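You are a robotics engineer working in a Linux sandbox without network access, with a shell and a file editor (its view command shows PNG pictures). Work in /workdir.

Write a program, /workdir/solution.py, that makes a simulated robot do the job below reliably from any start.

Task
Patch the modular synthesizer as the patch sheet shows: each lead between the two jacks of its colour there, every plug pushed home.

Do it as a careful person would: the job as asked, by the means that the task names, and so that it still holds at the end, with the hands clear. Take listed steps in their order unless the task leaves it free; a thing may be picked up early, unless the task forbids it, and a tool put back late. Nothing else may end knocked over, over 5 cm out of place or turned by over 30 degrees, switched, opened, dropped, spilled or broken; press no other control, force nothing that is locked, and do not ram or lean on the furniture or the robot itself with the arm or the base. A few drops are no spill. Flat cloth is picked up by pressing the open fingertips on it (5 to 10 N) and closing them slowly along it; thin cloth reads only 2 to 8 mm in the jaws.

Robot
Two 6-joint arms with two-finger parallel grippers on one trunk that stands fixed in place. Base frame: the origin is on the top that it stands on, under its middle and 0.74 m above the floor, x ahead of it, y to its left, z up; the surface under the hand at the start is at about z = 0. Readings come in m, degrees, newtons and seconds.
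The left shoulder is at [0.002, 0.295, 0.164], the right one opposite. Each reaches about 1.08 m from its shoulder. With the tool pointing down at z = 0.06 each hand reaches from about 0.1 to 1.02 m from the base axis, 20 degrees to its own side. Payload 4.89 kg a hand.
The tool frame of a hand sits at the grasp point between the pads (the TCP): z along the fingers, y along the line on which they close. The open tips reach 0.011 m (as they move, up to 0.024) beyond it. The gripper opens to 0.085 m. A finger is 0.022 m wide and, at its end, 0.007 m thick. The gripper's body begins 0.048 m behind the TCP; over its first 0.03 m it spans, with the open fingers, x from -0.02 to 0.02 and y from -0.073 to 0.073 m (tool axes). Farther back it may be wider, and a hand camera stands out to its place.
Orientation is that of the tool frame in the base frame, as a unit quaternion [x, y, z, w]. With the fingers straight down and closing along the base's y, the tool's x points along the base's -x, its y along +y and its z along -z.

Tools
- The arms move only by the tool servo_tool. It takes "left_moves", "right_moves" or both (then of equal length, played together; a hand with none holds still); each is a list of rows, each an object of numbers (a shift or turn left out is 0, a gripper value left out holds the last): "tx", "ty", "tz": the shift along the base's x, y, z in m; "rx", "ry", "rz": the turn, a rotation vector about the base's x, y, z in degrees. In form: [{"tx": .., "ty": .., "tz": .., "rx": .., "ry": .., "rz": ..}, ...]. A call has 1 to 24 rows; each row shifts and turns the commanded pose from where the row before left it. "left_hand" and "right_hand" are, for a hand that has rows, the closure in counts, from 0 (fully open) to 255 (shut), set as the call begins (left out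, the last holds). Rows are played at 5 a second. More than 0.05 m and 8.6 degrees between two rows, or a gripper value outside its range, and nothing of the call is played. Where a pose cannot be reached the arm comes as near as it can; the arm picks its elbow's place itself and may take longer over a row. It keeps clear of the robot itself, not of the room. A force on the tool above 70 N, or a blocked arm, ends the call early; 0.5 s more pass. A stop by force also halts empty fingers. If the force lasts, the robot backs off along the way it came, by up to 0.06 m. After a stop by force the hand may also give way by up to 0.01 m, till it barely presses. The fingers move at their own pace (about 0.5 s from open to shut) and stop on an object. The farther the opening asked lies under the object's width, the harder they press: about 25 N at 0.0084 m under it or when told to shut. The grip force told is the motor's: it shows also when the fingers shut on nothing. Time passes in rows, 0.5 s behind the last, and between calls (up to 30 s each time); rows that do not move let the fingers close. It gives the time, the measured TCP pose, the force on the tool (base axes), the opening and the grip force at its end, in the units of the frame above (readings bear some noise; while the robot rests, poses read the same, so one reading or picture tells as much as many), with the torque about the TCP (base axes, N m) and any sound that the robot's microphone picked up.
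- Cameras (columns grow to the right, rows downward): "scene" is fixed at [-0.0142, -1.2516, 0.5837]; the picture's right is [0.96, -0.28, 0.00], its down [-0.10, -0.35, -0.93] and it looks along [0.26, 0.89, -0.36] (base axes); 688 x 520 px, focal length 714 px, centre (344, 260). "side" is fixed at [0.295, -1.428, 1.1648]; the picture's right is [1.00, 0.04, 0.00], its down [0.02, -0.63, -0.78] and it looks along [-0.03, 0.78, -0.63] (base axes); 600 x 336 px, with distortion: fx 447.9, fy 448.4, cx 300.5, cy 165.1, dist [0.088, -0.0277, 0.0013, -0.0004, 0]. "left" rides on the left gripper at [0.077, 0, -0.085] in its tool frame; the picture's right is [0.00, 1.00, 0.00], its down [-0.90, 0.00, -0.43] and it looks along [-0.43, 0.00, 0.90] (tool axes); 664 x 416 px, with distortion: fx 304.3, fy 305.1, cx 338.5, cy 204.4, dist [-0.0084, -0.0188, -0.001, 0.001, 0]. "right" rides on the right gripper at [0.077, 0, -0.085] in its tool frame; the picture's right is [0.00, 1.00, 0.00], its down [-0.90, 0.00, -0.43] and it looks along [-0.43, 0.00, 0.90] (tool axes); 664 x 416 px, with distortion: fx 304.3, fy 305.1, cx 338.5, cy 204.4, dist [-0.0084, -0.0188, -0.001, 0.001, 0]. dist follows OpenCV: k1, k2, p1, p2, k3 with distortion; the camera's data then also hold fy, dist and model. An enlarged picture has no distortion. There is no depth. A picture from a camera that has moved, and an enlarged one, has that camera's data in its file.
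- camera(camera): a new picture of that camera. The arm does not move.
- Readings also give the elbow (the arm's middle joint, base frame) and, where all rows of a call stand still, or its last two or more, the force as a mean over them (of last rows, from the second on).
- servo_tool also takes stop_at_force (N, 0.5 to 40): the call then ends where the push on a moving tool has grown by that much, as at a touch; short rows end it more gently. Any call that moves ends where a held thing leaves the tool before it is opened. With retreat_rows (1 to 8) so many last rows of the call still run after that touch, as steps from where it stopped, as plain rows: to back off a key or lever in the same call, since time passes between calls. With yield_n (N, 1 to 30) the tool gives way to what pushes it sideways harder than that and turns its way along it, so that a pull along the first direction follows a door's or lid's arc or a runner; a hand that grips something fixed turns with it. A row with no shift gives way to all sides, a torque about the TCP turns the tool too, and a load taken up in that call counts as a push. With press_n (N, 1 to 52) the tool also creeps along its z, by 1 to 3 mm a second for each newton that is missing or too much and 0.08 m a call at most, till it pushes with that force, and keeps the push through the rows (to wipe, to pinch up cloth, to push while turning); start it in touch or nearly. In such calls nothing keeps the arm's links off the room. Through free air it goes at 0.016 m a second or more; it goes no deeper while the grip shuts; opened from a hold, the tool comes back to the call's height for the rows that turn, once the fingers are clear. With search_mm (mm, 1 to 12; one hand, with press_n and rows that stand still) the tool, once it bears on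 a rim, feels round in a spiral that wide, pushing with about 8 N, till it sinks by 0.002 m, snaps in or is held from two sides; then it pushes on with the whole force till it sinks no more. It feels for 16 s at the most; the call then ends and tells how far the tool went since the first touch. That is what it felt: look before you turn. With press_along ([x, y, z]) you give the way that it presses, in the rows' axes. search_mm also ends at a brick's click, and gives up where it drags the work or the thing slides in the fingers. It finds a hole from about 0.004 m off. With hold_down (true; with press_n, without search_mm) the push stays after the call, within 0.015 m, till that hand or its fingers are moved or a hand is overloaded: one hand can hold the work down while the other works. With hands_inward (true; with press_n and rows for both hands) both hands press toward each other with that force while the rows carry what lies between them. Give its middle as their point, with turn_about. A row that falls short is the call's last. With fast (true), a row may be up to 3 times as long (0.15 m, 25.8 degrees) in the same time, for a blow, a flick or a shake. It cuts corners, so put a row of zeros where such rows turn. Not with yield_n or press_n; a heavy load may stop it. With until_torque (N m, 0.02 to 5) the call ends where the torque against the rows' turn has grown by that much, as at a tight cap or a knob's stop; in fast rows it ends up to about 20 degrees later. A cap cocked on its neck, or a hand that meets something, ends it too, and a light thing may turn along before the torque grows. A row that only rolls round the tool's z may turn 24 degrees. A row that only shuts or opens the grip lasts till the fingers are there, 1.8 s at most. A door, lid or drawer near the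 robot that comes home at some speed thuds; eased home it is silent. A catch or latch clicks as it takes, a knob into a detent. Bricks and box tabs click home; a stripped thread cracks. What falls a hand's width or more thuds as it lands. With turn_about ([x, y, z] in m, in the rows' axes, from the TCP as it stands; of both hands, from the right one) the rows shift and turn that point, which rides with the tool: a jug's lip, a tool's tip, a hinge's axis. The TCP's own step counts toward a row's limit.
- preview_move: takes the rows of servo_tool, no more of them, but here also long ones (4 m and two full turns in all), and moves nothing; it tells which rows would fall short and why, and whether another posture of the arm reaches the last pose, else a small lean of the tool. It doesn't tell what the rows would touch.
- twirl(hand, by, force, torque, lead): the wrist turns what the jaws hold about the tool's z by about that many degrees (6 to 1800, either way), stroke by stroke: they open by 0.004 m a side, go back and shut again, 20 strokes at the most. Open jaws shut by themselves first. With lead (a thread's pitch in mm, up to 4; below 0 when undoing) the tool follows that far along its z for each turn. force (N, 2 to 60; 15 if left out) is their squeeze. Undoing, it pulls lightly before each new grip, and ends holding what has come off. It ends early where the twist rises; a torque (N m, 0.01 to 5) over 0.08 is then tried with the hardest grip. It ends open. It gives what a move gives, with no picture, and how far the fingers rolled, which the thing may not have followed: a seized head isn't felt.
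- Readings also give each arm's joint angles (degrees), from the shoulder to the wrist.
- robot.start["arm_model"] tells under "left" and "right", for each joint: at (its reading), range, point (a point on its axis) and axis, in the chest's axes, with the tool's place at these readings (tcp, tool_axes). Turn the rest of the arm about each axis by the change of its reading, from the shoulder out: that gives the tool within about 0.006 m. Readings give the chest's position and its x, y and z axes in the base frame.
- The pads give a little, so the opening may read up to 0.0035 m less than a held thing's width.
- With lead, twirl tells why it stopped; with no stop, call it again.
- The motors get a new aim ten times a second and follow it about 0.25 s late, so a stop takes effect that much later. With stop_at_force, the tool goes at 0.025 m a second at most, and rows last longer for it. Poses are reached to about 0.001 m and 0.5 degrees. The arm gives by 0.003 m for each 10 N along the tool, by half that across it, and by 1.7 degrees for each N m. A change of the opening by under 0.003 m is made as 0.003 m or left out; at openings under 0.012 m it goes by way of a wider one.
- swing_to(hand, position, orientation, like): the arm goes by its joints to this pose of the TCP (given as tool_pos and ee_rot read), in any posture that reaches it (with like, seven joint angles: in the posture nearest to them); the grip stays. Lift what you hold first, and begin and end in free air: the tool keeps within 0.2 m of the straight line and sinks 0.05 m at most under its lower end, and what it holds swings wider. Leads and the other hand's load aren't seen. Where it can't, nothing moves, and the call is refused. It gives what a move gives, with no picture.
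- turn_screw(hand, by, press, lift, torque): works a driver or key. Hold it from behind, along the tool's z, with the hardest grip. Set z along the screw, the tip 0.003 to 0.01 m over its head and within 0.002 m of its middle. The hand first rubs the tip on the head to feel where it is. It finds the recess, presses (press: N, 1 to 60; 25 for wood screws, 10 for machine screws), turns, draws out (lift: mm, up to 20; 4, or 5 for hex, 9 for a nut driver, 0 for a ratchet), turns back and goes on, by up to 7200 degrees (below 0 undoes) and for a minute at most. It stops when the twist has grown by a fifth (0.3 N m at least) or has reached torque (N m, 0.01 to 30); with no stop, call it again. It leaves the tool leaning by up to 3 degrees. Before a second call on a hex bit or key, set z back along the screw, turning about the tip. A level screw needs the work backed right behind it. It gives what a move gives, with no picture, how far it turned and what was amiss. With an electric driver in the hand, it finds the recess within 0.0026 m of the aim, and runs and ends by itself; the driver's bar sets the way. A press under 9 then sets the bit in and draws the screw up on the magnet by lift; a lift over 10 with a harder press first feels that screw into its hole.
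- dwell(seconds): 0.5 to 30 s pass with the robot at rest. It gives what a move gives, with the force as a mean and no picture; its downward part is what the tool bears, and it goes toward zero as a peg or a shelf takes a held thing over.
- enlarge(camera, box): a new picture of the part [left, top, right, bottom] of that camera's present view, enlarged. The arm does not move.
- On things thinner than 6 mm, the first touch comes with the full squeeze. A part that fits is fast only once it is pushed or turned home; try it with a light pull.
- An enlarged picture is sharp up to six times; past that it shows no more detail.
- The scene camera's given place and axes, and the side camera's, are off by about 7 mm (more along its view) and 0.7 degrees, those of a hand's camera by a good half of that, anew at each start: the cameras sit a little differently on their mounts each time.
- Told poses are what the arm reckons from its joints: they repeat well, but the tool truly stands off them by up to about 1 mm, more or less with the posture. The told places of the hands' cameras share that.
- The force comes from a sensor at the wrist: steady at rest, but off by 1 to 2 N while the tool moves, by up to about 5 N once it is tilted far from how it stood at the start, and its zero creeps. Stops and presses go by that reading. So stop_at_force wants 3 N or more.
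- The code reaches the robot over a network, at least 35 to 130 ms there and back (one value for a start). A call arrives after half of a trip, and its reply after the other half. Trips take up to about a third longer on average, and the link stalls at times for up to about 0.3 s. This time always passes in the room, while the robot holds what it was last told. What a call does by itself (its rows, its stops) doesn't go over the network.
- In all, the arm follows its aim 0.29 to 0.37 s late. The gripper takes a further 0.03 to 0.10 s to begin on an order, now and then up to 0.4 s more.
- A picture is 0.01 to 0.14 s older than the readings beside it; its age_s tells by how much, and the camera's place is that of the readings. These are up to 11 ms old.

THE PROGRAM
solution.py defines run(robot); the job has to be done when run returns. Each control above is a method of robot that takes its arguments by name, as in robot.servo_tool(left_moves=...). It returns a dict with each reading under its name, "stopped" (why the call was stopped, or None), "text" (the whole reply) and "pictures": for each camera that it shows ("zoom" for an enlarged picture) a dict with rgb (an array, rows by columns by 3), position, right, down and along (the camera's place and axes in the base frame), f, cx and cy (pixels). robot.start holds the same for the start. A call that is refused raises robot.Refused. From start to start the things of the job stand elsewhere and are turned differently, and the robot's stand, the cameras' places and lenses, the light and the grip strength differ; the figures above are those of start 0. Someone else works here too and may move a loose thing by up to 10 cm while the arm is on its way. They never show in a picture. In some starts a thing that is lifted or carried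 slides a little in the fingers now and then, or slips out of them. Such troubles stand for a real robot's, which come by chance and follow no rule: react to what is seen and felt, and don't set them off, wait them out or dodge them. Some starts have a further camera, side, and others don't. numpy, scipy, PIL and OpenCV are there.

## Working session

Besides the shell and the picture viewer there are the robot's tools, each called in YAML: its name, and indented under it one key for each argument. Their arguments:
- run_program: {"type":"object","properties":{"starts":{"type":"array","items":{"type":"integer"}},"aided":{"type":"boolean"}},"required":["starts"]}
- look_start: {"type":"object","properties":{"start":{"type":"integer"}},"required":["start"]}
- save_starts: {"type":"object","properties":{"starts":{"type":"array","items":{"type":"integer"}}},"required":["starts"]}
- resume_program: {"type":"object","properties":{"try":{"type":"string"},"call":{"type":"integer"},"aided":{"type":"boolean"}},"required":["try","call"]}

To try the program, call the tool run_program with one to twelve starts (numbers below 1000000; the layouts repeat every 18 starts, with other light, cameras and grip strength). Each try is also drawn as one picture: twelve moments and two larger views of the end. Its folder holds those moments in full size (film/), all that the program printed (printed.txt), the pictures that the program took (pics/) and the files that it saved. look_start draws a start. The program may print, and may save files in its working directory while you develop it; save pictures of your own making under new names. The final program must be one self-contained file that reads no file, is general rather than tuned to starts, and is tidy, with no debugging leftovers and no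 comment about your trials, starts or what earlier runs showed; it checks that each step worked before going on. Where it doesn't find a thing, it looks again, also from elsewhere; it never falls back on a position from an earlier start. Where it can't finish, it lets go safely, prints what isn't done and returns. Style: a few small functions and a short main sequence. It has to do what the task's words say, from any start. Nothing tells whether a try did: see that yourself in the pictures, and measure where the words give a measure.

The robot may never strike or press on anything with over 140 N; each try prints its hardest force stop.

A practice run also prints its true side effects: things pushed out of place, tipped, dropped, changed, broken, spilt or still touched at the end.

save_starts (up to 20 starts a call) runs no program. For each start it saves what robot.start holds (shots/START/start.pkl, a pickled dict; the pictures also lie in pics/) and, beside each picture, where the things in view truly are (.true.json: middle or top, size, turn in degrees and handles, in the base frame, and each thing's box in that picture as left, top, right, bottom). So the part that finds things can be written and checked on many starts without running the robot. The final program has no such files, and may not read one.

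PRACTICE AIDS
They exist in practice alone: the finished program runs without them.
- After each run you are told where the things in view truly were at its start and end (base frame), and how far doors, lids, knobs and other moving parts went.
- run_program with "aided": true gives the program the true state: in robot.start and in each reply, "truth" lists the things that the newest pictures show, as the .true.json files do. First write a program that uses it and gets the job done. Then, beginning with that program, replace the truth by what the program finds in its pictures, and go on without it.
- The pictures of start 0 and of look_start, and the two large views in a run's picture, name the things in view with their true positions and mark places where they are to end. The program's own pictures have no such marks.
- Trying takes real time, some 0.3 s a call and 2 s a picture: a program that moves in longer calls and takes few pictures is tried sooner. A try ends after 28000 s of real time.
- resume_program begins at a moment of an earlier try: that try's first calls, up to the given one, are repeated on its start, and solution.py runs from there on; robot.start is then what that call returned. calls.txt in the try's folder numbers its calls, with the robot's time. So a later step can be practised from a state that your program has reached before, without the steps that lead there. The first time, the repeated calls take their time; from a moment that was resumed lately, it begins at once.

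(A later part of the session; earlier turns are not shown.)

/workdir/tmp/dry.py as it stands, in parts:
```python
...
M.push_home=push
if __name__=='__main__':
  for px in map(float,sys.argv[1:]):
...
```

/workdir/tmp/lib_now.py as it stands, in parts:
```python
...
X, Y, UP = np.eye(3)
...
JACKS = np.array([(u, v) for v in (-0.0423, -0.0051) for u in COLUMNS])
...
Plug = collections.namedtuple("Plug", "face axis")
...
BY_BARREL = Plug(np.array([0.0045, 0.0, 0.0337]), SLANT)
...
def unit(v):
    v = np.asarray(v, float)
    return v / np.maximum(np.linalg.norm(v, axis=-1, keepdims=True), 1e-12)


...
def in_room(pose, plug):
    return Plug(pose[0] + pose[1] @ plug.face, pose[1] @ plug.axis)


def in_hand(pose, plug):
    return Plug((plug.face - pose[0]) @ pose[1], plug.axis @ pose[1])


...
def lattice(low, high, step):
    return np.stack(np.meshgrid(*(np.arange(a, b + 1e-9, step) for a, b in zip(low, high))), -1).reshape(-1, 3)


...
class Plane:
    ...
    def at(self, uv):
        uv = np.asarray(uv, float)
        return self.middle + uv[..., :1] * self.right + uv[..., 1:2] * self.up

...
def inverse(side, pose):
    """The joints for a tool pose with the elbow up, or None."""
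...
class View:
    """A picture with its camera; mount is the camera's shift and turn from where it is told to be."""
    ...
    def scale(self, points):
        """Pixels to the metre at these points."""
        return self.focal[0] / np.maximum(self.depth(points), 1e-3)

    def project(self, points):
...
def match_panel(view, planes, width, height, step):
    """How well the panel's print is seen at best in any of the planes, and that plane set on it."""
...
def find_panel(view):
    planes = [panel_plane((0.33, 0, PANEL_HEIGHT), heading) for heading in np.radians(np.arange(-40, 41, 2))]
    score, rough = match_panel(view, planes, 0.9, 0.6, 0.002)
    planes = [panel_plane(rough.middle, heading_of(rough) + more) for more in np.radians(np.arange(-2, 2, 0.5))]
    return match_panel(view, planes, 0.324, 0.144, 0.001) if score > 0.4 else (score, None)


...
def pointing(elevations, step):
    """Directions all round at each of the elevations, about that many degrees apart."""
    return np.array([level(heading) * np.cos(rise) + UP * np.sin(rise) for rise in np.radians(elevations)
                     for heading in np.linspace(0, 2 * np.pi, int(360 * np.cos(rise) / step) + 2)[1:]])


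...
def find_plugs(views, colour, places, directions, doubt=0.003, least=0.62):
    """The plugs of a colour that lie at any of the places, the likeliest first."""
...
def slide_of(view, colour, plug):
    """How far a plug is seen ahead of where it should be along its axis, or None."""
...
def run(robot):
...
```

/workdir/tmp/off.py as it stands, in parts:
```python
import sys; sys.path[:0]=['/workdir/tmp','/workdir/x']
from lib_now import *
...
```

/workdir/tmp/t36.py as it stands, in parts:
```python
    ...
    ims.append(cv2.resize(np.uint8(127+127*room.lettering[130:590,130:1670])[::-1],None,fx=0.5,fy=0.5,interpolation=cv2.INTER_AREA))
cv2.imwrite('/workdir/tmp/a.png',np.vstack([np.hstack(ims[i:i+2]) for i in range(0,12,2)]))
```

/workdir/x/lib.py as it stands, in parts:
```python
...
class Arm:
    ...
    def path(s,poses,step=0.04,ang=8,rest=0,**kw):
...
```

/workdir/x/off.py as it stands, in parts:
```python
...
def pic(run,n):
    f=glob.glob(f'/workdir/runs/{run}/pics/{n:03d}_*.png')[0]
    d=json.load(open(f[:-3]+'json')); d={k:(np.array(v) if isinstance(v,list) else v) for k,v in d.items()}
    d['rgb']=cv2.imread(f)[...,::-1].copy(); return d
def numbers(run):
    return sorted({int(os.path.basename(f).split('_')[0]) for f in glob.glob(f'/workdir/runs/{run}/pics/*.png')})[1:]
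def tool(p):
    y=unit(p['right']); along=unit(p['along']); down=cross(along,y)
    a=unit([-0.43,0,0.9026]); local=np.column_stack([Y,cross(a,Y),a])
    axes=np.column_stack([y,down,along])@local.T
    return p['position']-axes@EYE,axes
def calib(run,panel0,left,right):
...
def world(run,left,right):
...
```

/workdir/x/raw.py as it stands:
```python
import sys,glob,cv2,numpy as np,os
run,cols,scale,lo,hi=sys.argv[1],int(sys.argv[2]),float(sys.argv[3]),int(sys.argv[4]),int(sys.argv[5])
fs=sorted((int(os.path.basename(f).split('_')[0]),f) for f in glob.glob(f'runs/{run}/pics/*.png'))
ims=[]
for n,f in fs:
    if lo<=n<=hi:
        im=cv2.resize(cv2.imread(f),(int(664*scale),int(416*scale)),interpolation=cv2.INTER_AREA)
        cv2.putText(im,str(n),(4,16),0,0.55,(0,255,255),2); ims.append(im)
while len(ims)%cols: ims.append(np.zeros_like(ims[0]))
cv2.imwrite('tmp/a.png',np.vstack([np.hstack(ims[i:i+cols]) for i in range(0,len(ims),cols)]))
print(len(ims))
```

View /workdir/runs/034_start120/film.png

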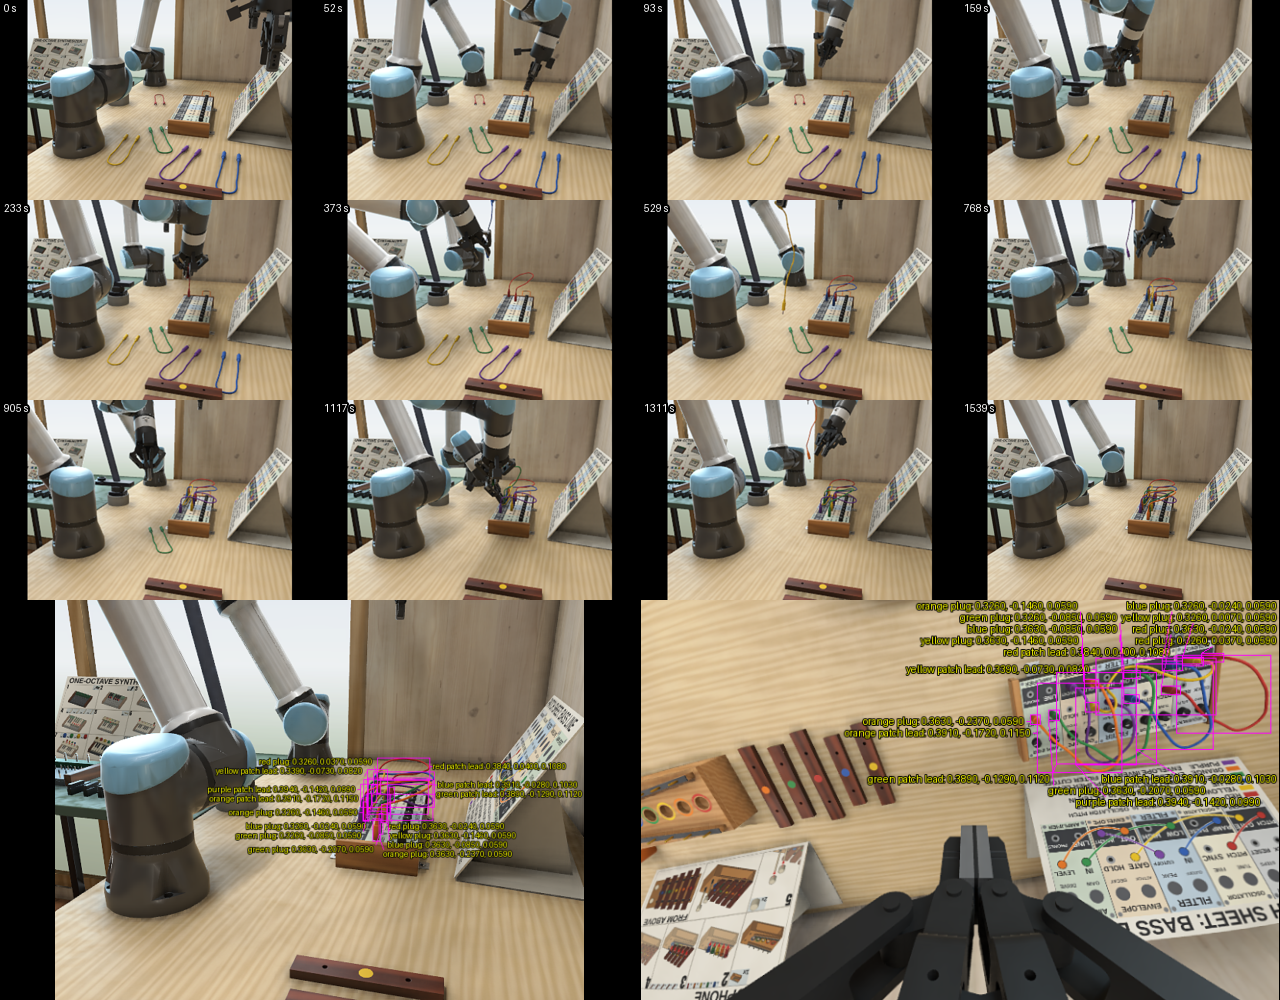

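```bash
cd /workdir; cat > x/final.py <<'E'
import sys; sys.path.insert(0,'/workdir/x')
from off import *
from multiprocessing import Pool
PATCH={'red':[0,12],'yellow':[1,16],'orange':[6,19],'purple':[15,7],'blue':[2,14],'green':[4,18]}
def one(run):
    ns=numbers(run)
    panel0=find_panel(View(pic(run,ns[0]),np.zeros(6),np.zeros(2)))[1]
    panel,mounts,white,s=calib(run,panel0,ns[2:8],ns[8:14])
    out=[];ims=[]
    views=[]
    for n,side in zip(ns[-4:],(1,1,-1,-1)):
        v=View(pic(run,n),mounts[side],white[side]); sc,seen=match_panel(v,[panel],0.32,0.142,0.001)
        views.append((v,seen if sc>0.35 else panel))
    f=lambda s:'  - ' if s is None else f"{-s*1000:4.1f}"
    txt=run
    for c,j in (('purple',7),('purple',15),('orange',6),('yellow',16)):
        txt+=f" | {c[0]}{j}:"+','.join(f(slide_of(v,c,Plug(s.at(JACKS[j]),-UP))) for v,s in views)
    for k in (1,3):
        v,s=views[k]; p=v.project(s.at((JACKS[7]+JACKS[15])/2)+0.012*UP); r=0.055*v.scale(s.at(JACKS[7]))
        M=np.array([[160/r,0,160-p[0]*160/r],[0,160/r,120-p[1]*160/r]])
        im=cv2.warpAffine(v.rgb[...,::-1],M,(320,240),flags=cv2.INTER_AREA).copy()
        for j in (7,15):
            q=M@np.r_[v.project(s.at(JACKS[j])),1]; cv2.putText(im,str(j),(int(q[0])+18,int(q[1])+14),0,0.45,(255,255,0),1)
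        cv2.putText(im,run.split('start')[1],(4,16),0,0.55,(0,255,255),2); ims.append(im)
    return txt,np.hstack(ims)
if __name__=='__main__':
    runs=sorted(os.path.basename(d) for d in glob.glob('/workdir/runs/'+sys.argv[1]) if len(glob.glob(d+'/pics/*.png'))>30)
    with Pool(4) as p: res=p.map(one,runs)
    for t,_ in res: print(t)
    ims=[i for _,i in res]
    while len(ims)%2: ims.append(np.zeros_like(ims[0]))
    cv2.imwrite('/workdir/tmp/a.png',np.vstack([np.hstack(ims[i:i+2]) for i in range(0,len(ims),2)]))
E
timeout 550 python x/final.py '034_*'
```

```text
034_start112 | p7:-0.4,-0.3,-0.1,-0.5 | p15: 0.2, 0.8, 1.0, 0.6 | o6: 0.4, 0.8, 0.8, 1.1 | y16: 0.4, 0.8, 0.4, 0.6
034_start113 | p7: 0.1,-0.2,-0.5, 0.0 | p15: 0.6,  - , 0.7,  -  | o6: 0.9, 0.6, 0.5, 1.2 | y16: 0.7, 0.4, 1.3, 1.4
034_start114 | p7: 0.0,-0.7,-1.4,-0.8 | p15: 0.4, 0.1,-0.1, 0.2 | o6: 0.9, 0.5,-0.5, 0.8 | y16: 0.6, 0.6,-0.1, 0.8
034_start115 | p7: 0.3,-0.5,-0.1, 0.0 | p15: 0.8, 0.9, 0.3, 1.0 | o6: 1.0, 0.5, 0.2, 1.2 | y16: 1.2, 1.3, 1.3, 1.6
034_start116 | p7:-0.1,-0.1,-0.3, 0.6 | p15: 0.6,  - ,  - , 1.0 | o6: 1.0, 1.4, 0.7, 2.0 | y16: 1.0, 1.5, 0.3, 1.2
034_start117 | p7: 0.3,-0.4, 0.2,-0.3 | p15: 1.0, 0.8, 0.3, 0.9 | o6: 1.4, 1.1, 0.7, 1.4 | y16: 1.3, 1.2, 0.7, 1.0
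034_start118 | p7:-0.1,-0.2, 0.0,-0.8 | p15: 0.4, 0.3, 0.5, 0.1 | o6: 0.7, 0.9, 0.7, 0.7 | y16: 0.6, 0.8, 0.4, 0.6
034_start119 | p7:-0.4,-0.1,-1.0,-1.1 | p15: 0.3, 0.7, 0.4, 0.4 | o6: 1.3, 1.6, 0.2, 0.5 | y16: 0.5, 1.1, 0.1, 0.7
034_start120 | p7: 0.3,-0.1,-0.4,-0.6 | p15: 1.1, 0.8, 0.2,  -  | o6: 1.1, 1.3, 0.8, 0.7 | y16: 1.2, 1.0, 0.3, 0.3
034_start121 | p7: 0.1, 0.1,-0.5,-0.2 | p15: 0.6, 1.0, 0.5, 0.6 | o6: 0.9, 1.1, 0.4, 1.0 | y16: 0.9, 1.3, 0.4, 1.0
034_start123 | p7: 0.2,-0.1,-0.7, 0.0 | p15: 0.5, 0.6, 0.3, 1.2 | o6: 1.0, 1.2, 0.2, 1.5 | y16: 0.7, 1.0, 0.5, 1.4
```

View /workdir/tmp/a.png

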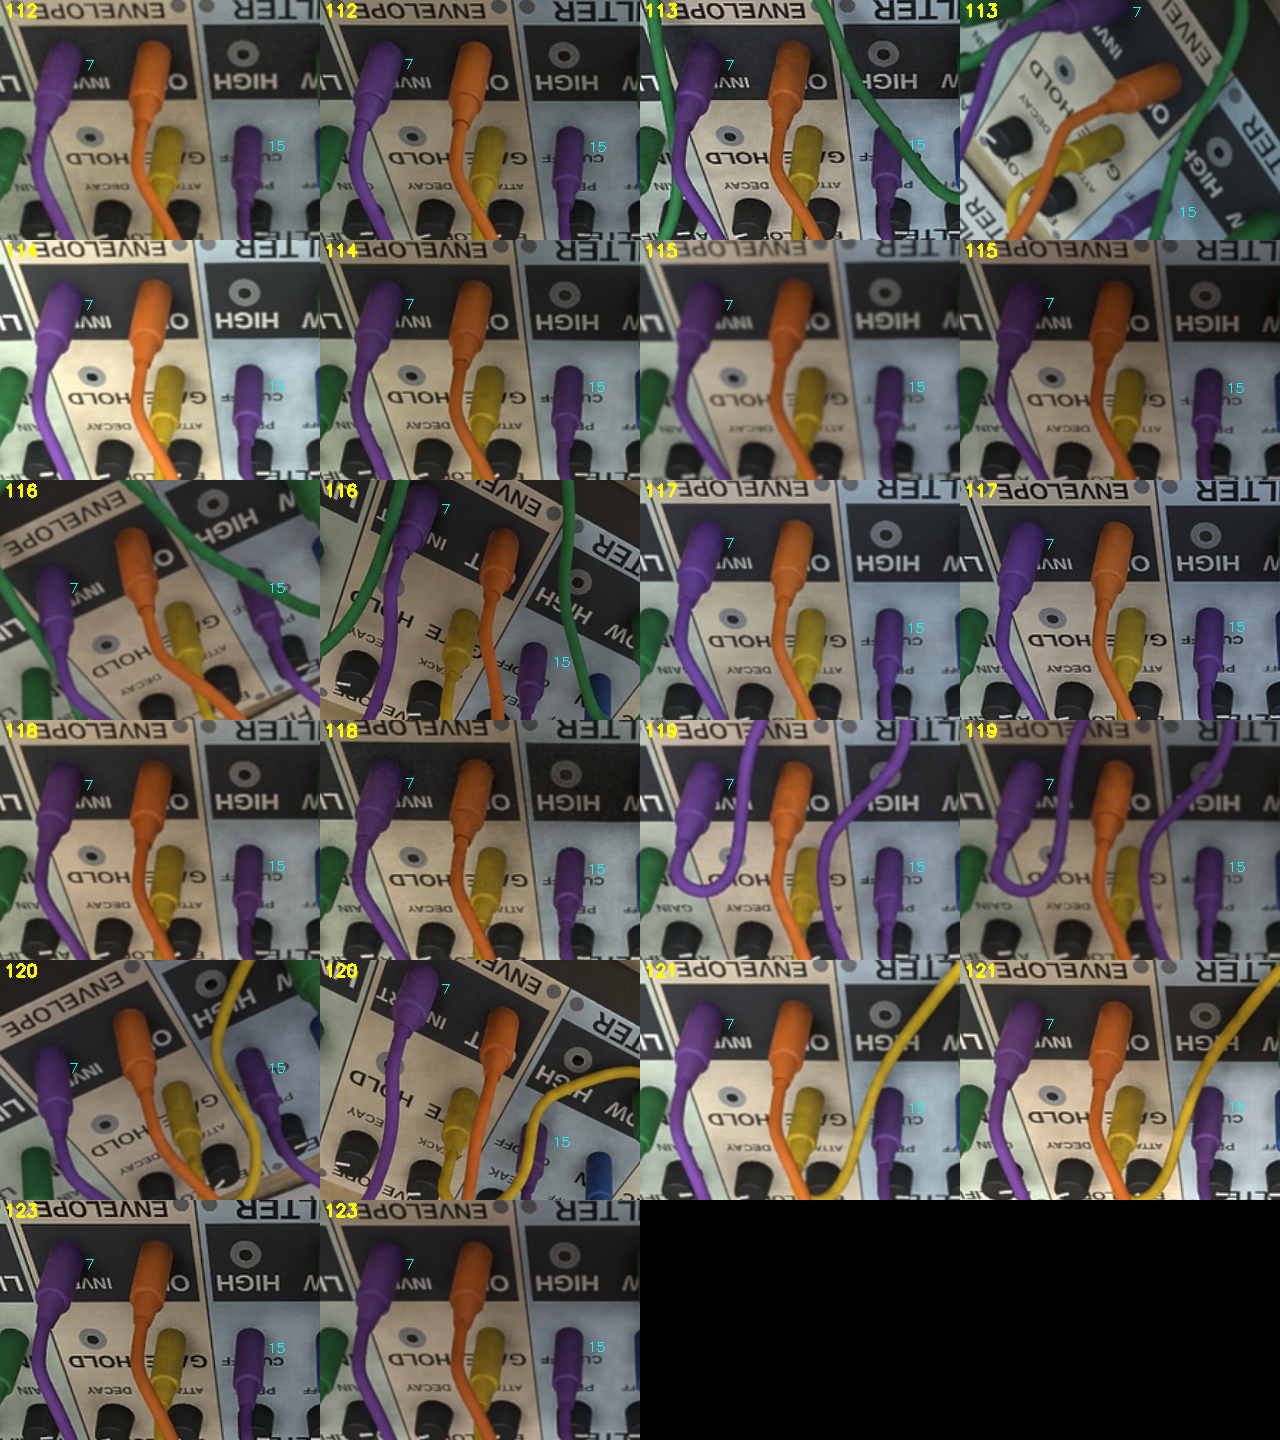

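```bash
cd /workdir; head -5 runs/034_start120/calls.txt | cut -c1-200; cat x/seq.py; for r in 116 120 123; do python - $r <<'E'
import sys,glob,os
r=sys.argv[1]
ns=sorted({int(os.path.basename(f).split('_')[0]) for f in glob.glob(f'runs/034_start{r}/pics/*.png')})
print(r,len(ns),ns)
E
done
```

```text
1 1.5 s servo_tool
2 3.4 s servo_tool
3 5.3 s servo_tool
4 7.2 s servo_tool
5 9.3 s servo_tool
import sys
L=[l.split() for l in open(f'/workdir/runs/{sys.argv[1]}/calls.txt')]
t=0;line=''
for n,tt,_,name in L:
    d=round(float(tt)-t,1); t=float(tt)
    if int(sys.argv[2])<=int(n)<=int(sys.argv[3]): line+=f' E{n}' if name[0] in 'ec' else f' {d}'
print(line)
116 159 [0, 11, 14, 16, 19, 22, 24, 27, 29, 35, 37, 40, 42, 45, 47, 50, 51, 54, 56, 60, 63, 65, 68, 74, 89, 91, 95, 97, 102, 109, 111, 114, 117, 121, 122, 129, 133, 148, 149, 154, 170, 172, 174, 179, 192, 194, 197, 199, 203, 210, 212, 215, 217, 222, 223, 228, 229, 234, 248, 249, 254, 268, 270, 272, 277, 289, 291, 295, 297, 302, 308, 310, 313, 315, 320, 321, 326, 327, 331, 347, 348, 353, 367, 369, 371, 375, 387, 389, 392, 394, 398, 405, 407, 410, 412, 416, 417, 421, 422, 426, 441, 442, 447, 460, 462, 464, 470, 482, 485, 488, 490, 494, 500, 502, 505, 507, 511, 512, 518, 519, 523, 536, 537, 542, 573, 574, 578, 613, 614, 618, 638, 640, 643, 645, 647, 649, 651, 656, 667, 669, 672, 674, 678, 685, 687, 690, 692, 696, 697, 702, 703, 707, 721, 722, 726, 739, 741, 744, 746]
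120 181 [0, 11, 14, 16, 19, 22, 24, 27, 29, 35, 37, 40, 42, 45, 47, 50, 51, 54, 56, 60, 62, 65, 67, 74, 89, 91, 95, 97, 102, 109, 111, 114, 117, 121, 122, 129, 133, 148, 149, 154, 169, 171, 173, 178, 191, 193, 196, 198, 202, 209, 211, 214, 216, 221, 222, 227, 228, 233, 247, 248, 252, 268, 270, 272, 274, 276, 279, 284, 296, 298, 303, 305, 309, 315, 317, 320, 322, 327, 328, 333, 334, 338, 353, 354, 359, 373, 375, 377, 381, 393, 395, 398, 400, 404, 411, 413, 416, 418, 422, 423, 427, 428, 432, 448, 449, 454, 469, 471, 473, 478, 489, 491, 496, 498, 502, 508, 510, 513, 515, 519, 524, 526, 530, 532, 545, 547, 550, 552, 556, 557, 563, 564, 566, 572, 576, 602, 603, 607, 621, 623, 626, 628, 630, 632, 634, 639, 651, 653, 656, 658, 662, 668, 670, 673, 675, 679, 684, 686, 690, 692, 696, 706, 708, 711, 713, 727, 729, 732, 734, 738, 739, 744, 745, 749, 763, 764, 768, 781, 783, 786, 788]
123 149 [0, 11, 14, 16, 19, 21, 24, 26, 29, 34, 37, 39, 42, 44, 47, 50, 51, 54, 56, 60, 63, 65, 67, 72, 87, 90, 93, 95, 100, 107, 109, 113, 115, 120, 121, 127, 132, 147, 148, 153, 168, 170, 172, 177, 191, 193, 196, 198, 203, 209, 211, 215, 217, 221, 222, 228, 229, 233, 248, 249, 253, 267, 269, 271, 275, 288, 290, 293, 295, 299, 306, 308, 311, 313, 317, 318, 324, 325, 329, 343, 344, 348, 362, 364, 366, 370, 382, 384, 387, 389, 393, 400, 402, 406, 408, 412, 413, 417, 418, 423, 438, 439, 443, 457, 459, 461, 465, 475, 478, 481, 483, 487, 493, 495, 498, 500, 504, 505, 511, 512, 516, 529, 530, 535, 548, 550, 552, 557, 568, 570, 573, 575, 579, 586, 588, 591, 593, 597, 598, 603, 604, 608, 622, 623, 627, 641, 643, 646, 648]
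```

```bash
cd /workdir; python x/raw.py 034_start120 6 0.33 496 740; cp tmp/a.png tmp/b.png; python x/raw.py 034_start116 4 0.45 511 640
```

```text
60
16
```

View /workdir/tmp/b.png

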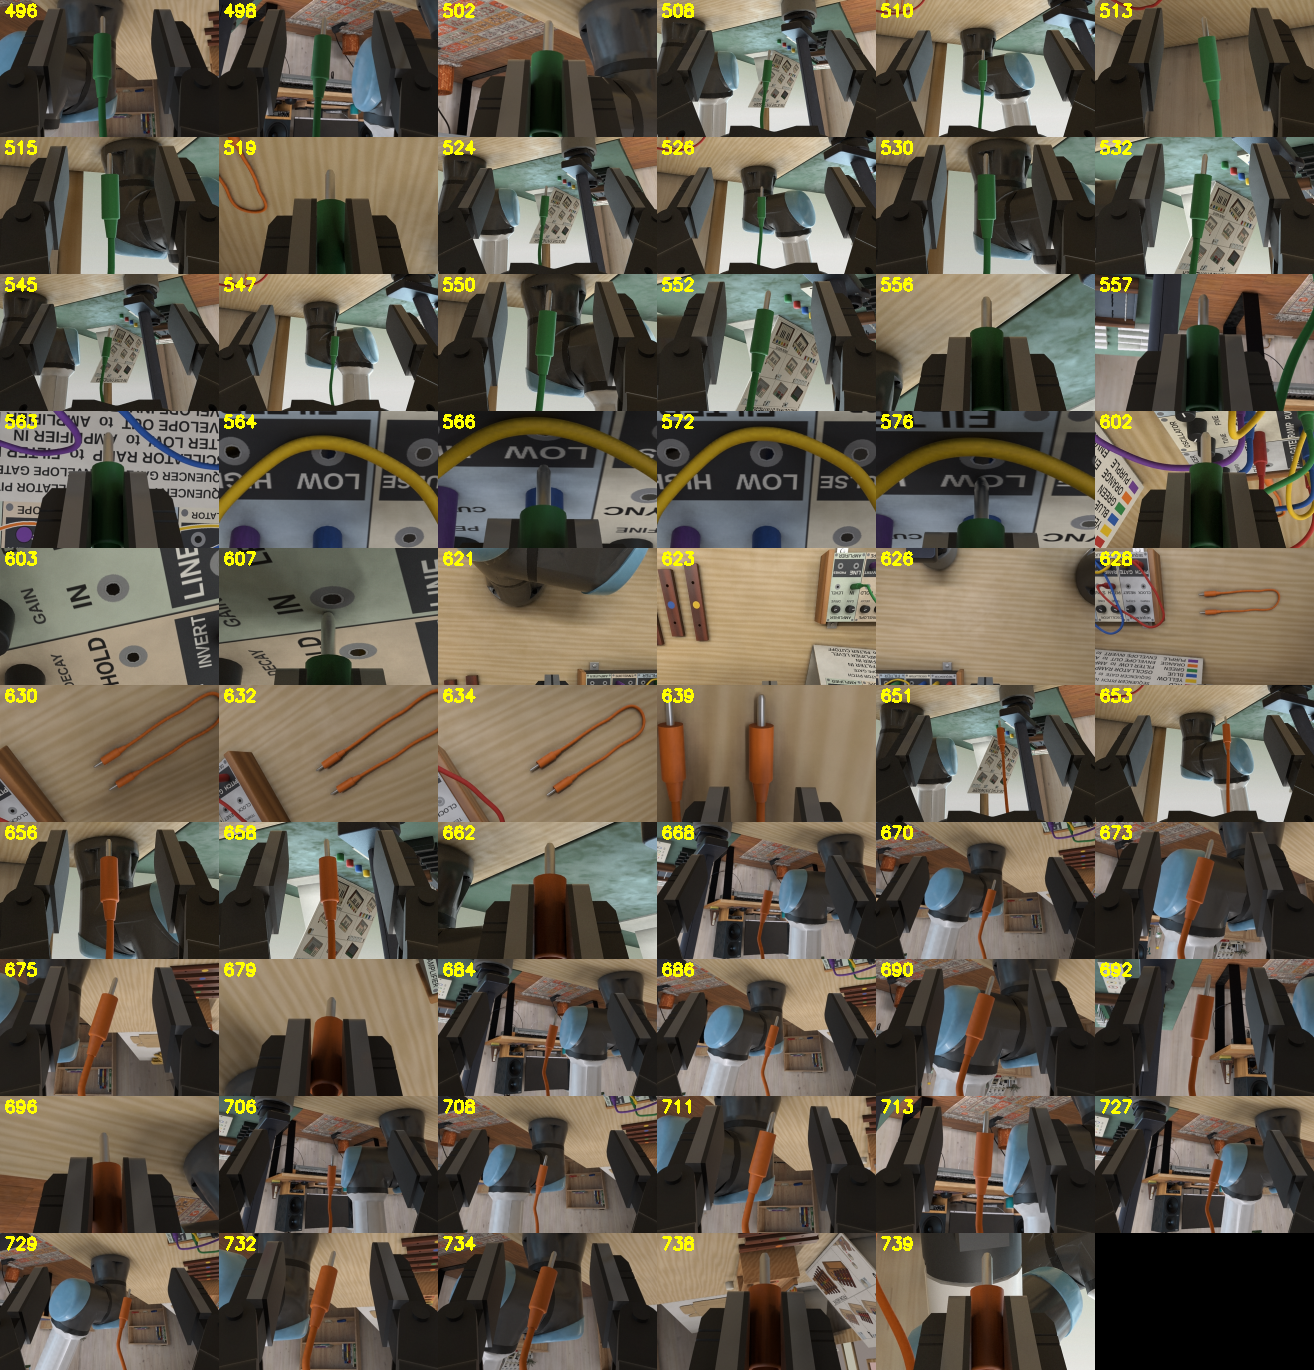

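View /workdir/tmp/a.png

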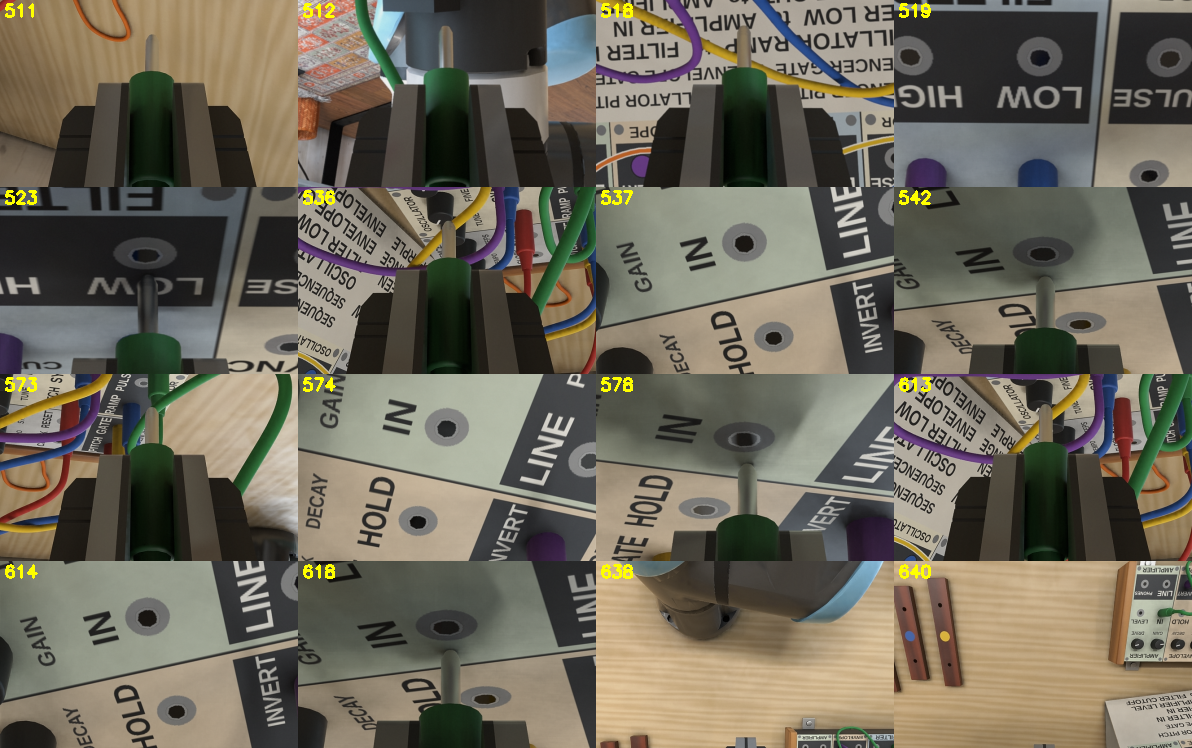

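```bash
cd /workdir; cat > tmp/t60.py <<'E'
import sys; sys.path.insert(0,'/workdir/x')
from off import *
run='034_start120'; ns=numbers(run)
arms,room=world(run,ns[2:8],ns[8:14]); L,R=arms
def V(n,a): return View(pic(run,n),a.mount,a.white)
for arm,col,a,b,c in ((R,'green',513,515,519),(R,'green',530,532,None),(R,'green',550,552,556),(L,'green',496,498,502),(R,'orange',656,658,662),(L,'orange',673,675,679),(L,'orange',690,692,696),(L,'orange',711,713,None),(L,'orange',732,734,738)):
    best=None
    for ar in arms:
        vs=[V(a,ar),V(b,ar)]
        t=[tool(v.picture) for v in vs]
        if inverse(ar.side,t[0]) is None: continue
        f=[in_room(x,BY_BARREL).face for x in t]; h=[unit(-x[1][:,2]*(1,1,0)) for x in t]
        if h[0][1]*ar.side<-0.3: continue
        near=f[0]-0.05*h[0]
        ps=find_plugs(vs,col,lattice(near-0.02,near+0.02+np.array((0,0,0.02)),0.003),pointing([-90,-80,-68,-55],12))
        s=f"{col} {a} {ar.name} heads {[round(np.degrees(np.arctan2(x[1],x[0]))*ar.side) for x in h]} near {near}"
        if ps:
            p=ps[0]; s+=f" plug {p.face} {np.round(p.axis,2)}"
            if c:
                v=V(c,ar); tp=tool(v.picture); hh=unit(-tp[1][:,2]*(1,1,0))
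                ih=in_hand(tp,p); s+=f"\n    from {round(np.degrees(np.arctan2(hh[1],hh[0]))*ar.side)} in hand {ih.face} {np.round(ih.axis,2)} toolz {np.round(tp[1][:,2],2)} slide {slide_of(v,col,in_room(tp,Plug(ih.face*(1,0,1),unit(ih.axis*(1,0,1)))))}"
        print(s)
E
python tmp/t60.py; python - <<'E'
import cv2,numpy as np,glob
ims=[cv2.resize(cv2.imread(glob.glob(f'/workdir/runs/034_start120/pics/{n}_*.png')[0]),(443,277)) for n in (513,515,519,673,675,679,690,692,696)]
cv2.imwrite('/workdir/tmp/a.png',np.vstack([np.hstack(ims[i:i+3]) for i in (0,3,6)]))
E
grep -h -B1 "catch .*MISS" runs/02[68]_*/trace.txt | cut -c1-150 | head -40; grep -h "catch " runs/02[68]_*/trace.txt | awk '{print $7,$8}' | sort | uniq -c
```

```text
green 513 right heads [118, 75] near [ 0.2489 -0.0378  0.2168] plug [ 0.2472 -0.0362  0.2173] [ 0.05 -0.16 -0.99]
    from 103 in hand [0.004  0.0009 0.0341] [0.57 0.   0.82] toolz [ 0.1   0.43 -0.9 ] slide -0.00380000000000005
green 530 right heads [72, 30] near [ 0.248  -0.0335  0.2149] plug [ 0.2481 -0.0322  0.2157] [ 0.05 -0.15 -0.99]
green 550 right heads [72, 30] near [ 0.2251 -0.0216  0.2156] plug [ 0.2248 -0.0202  0.2156] [-0.04 -0.16 -0.99]
    from 36 in hand [ 0.0042 -0.0002  0.0339] [0.57 0.   0.82] toolz [-0.41  0.3  -0.86] slide -0.00010000000000007225
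green 496 left heads [72, 30] near [ 0.23   -0.03    0.1998] plug [ 0.2258 -0.0267  0.2001] [-0.03 -0.08 -1.  ]
    from 52 in hand [0.0038 0.001  0.034 ] [ 0.57 -0.    0.82] toolz [-0.39 -0.5  -0.77] slide 0.0003999999999999247
orange 656 right heads [71, 30] near [ 0.21   -0.0418  0.1854] plug [ 0.2105 -0.04    0.1853] [-0.03  0.08 -1.  ]
    from 52 in hand [ 0.0042 -0.0001  0.0336] [0.58 0.   0.82] toolz [-0.39  0.51 -0.77] slide 0.0002999999999999253
orange 673 left heads [50, 80] near [ 0.2486 -0.0245  0.2243] plug [ 0.2516 -0.0226  0.2249] [ 0.38  0.15 -0.92]
    from 91 in hand [0.0043 0.0026 0.0339] [0.56 0.18 0.81] toolz [ 0.01 -0.34 -0.94] slide -0.002600000000000057
orange 690 left heads [52, 10] near [ 0.2498 -0.0327  0.2213] plug [ 0.2499 -0.0322  0.2216] [ 0.25 -0.14 -0.96]
    from 62 in hand [0.0039 0.0006 0.0341] [0.5  0.   0.87] toolz [-0.2  -0.38 -0.9 ] slide -0.005300000000000041
orange 711 left heads [72, 30] near [ 0.2277 -0.0414  0.2209] plug [ 0.228  -0.0427  0.2206] [ 0.29  0.07 -0.96]
orange 732 left heads [75, 60] near [ 0.2612 -0.0363  0.22  ] plug [ 0.2612 -0.0373  0.2201] [ 0.18 -0.23 -0.96]
    from 104 in hand [0.004  0.0003 0.0342] [ 0.57 -0.    0.82] toolz [ 0.18 -0.74 -0.65] slide -0.00030000000000007104
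[382 t794.4 p99] check_hold left False 0.0 None true-held(n,y,a) []
[384 t798.1 p99] catch left purple 50 MISS
--
[635 t1299.6 p159] check_hold left False 0.0109 None true-held(n,y,a) [([-8.8, -0.4, -0.8])]
[637 t1303.4 p159] catch left orange 70 MISS
--
[650 t1324.3 p163] check_hold left False 0.0 None true-held(n,y,a) [([ 1.6,  0.4, -2.3])]
[652 t1328.0 p163] catch left orange 30 MISS
--
[426 t845.4 p90]  find hanging_plug yellow ['1.00 [ 0.2374 -0.0193  0.2246] [ 0.35  0.15 -0.92] err [ 0.3 -1.1  0.7]']
[426 t845.4 p90] catch right yellow 95 MISS
--
[904 t1863.5 p201]  find hanging_plug red ['1.00 [ 0.2343 -0.0205  0.2225] [ 0.55  0.02 -0.84] err [-2.6  0.7  1.8]', '1.00 [ 0.2343 -0.0205  0.2224] 
[904 t1863.5 p201] catch left red 95 MISS
--
[1200 t2516.7 p321] check_hold left False 0.0111 None true-held(n,y,a) [([-2.7,  0.5,  3.2])]
[1202 t2520.5 p321] catch left red 50 MISS
--
[238 t447.3 p64] check_hold left False 0.0 None true-held(n,y,a) [([-1.6, -0.2, -2.2])]
[240 t451.0 p64] catch left red 120 MISS
--
[254 t480.3 p68] check_hold left False 0.0 None true-held(n,y,a) [([-0.4, -0. , -2.5])]
[256 t483.8 p68] catch left red 120 MISS
--
[270 t513.5 p72] check_hold left False 0.0 None true-held(n,y,a) [([-0.4,  0. , -3.2])]
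[272 t517.1 p72] catch left red 120 MISS
--
[291 t556.0 p78] check_hold left False 0.0 None true-held(n,y,a) [([-1.2, -0.2, -3.7])]
[293 t559.7 p78] catch left red 120 MISS
--
[307 t589.0 p82] check_hold left False 0.0 None true-held(n,y,a) [([-1.2,  0.3, -2.3])]
[309 t592.7 p82] catch left red 120 MISS
--
[323 t621.9 p86] check_hold left False 0.0 None true-held(n,y,a) [([-0.5, -0.6, -2.8])]
[325 t625.4 p86] catch left red 120 MISS
--
[344 t664.4 p92] check_hold left False 0.0 None true-held(n,y,a) [([-0.9,  1.4, -3.1])]
[346 t667.9 p92] catch left red 120 MISS
--
[360 t697.0 p96] check_hold left False 0.0 None true-held(n,y,a) [([-1.1,  1.2, -2.8])]
      2 10 ok
     12 120 MISS
      1 30 MISS
      3 50 MISS
    152 50 ok
      1 70 MISS
      7 70 ok
      6 95 MISS
    142 95 ok
      1 left arm
```

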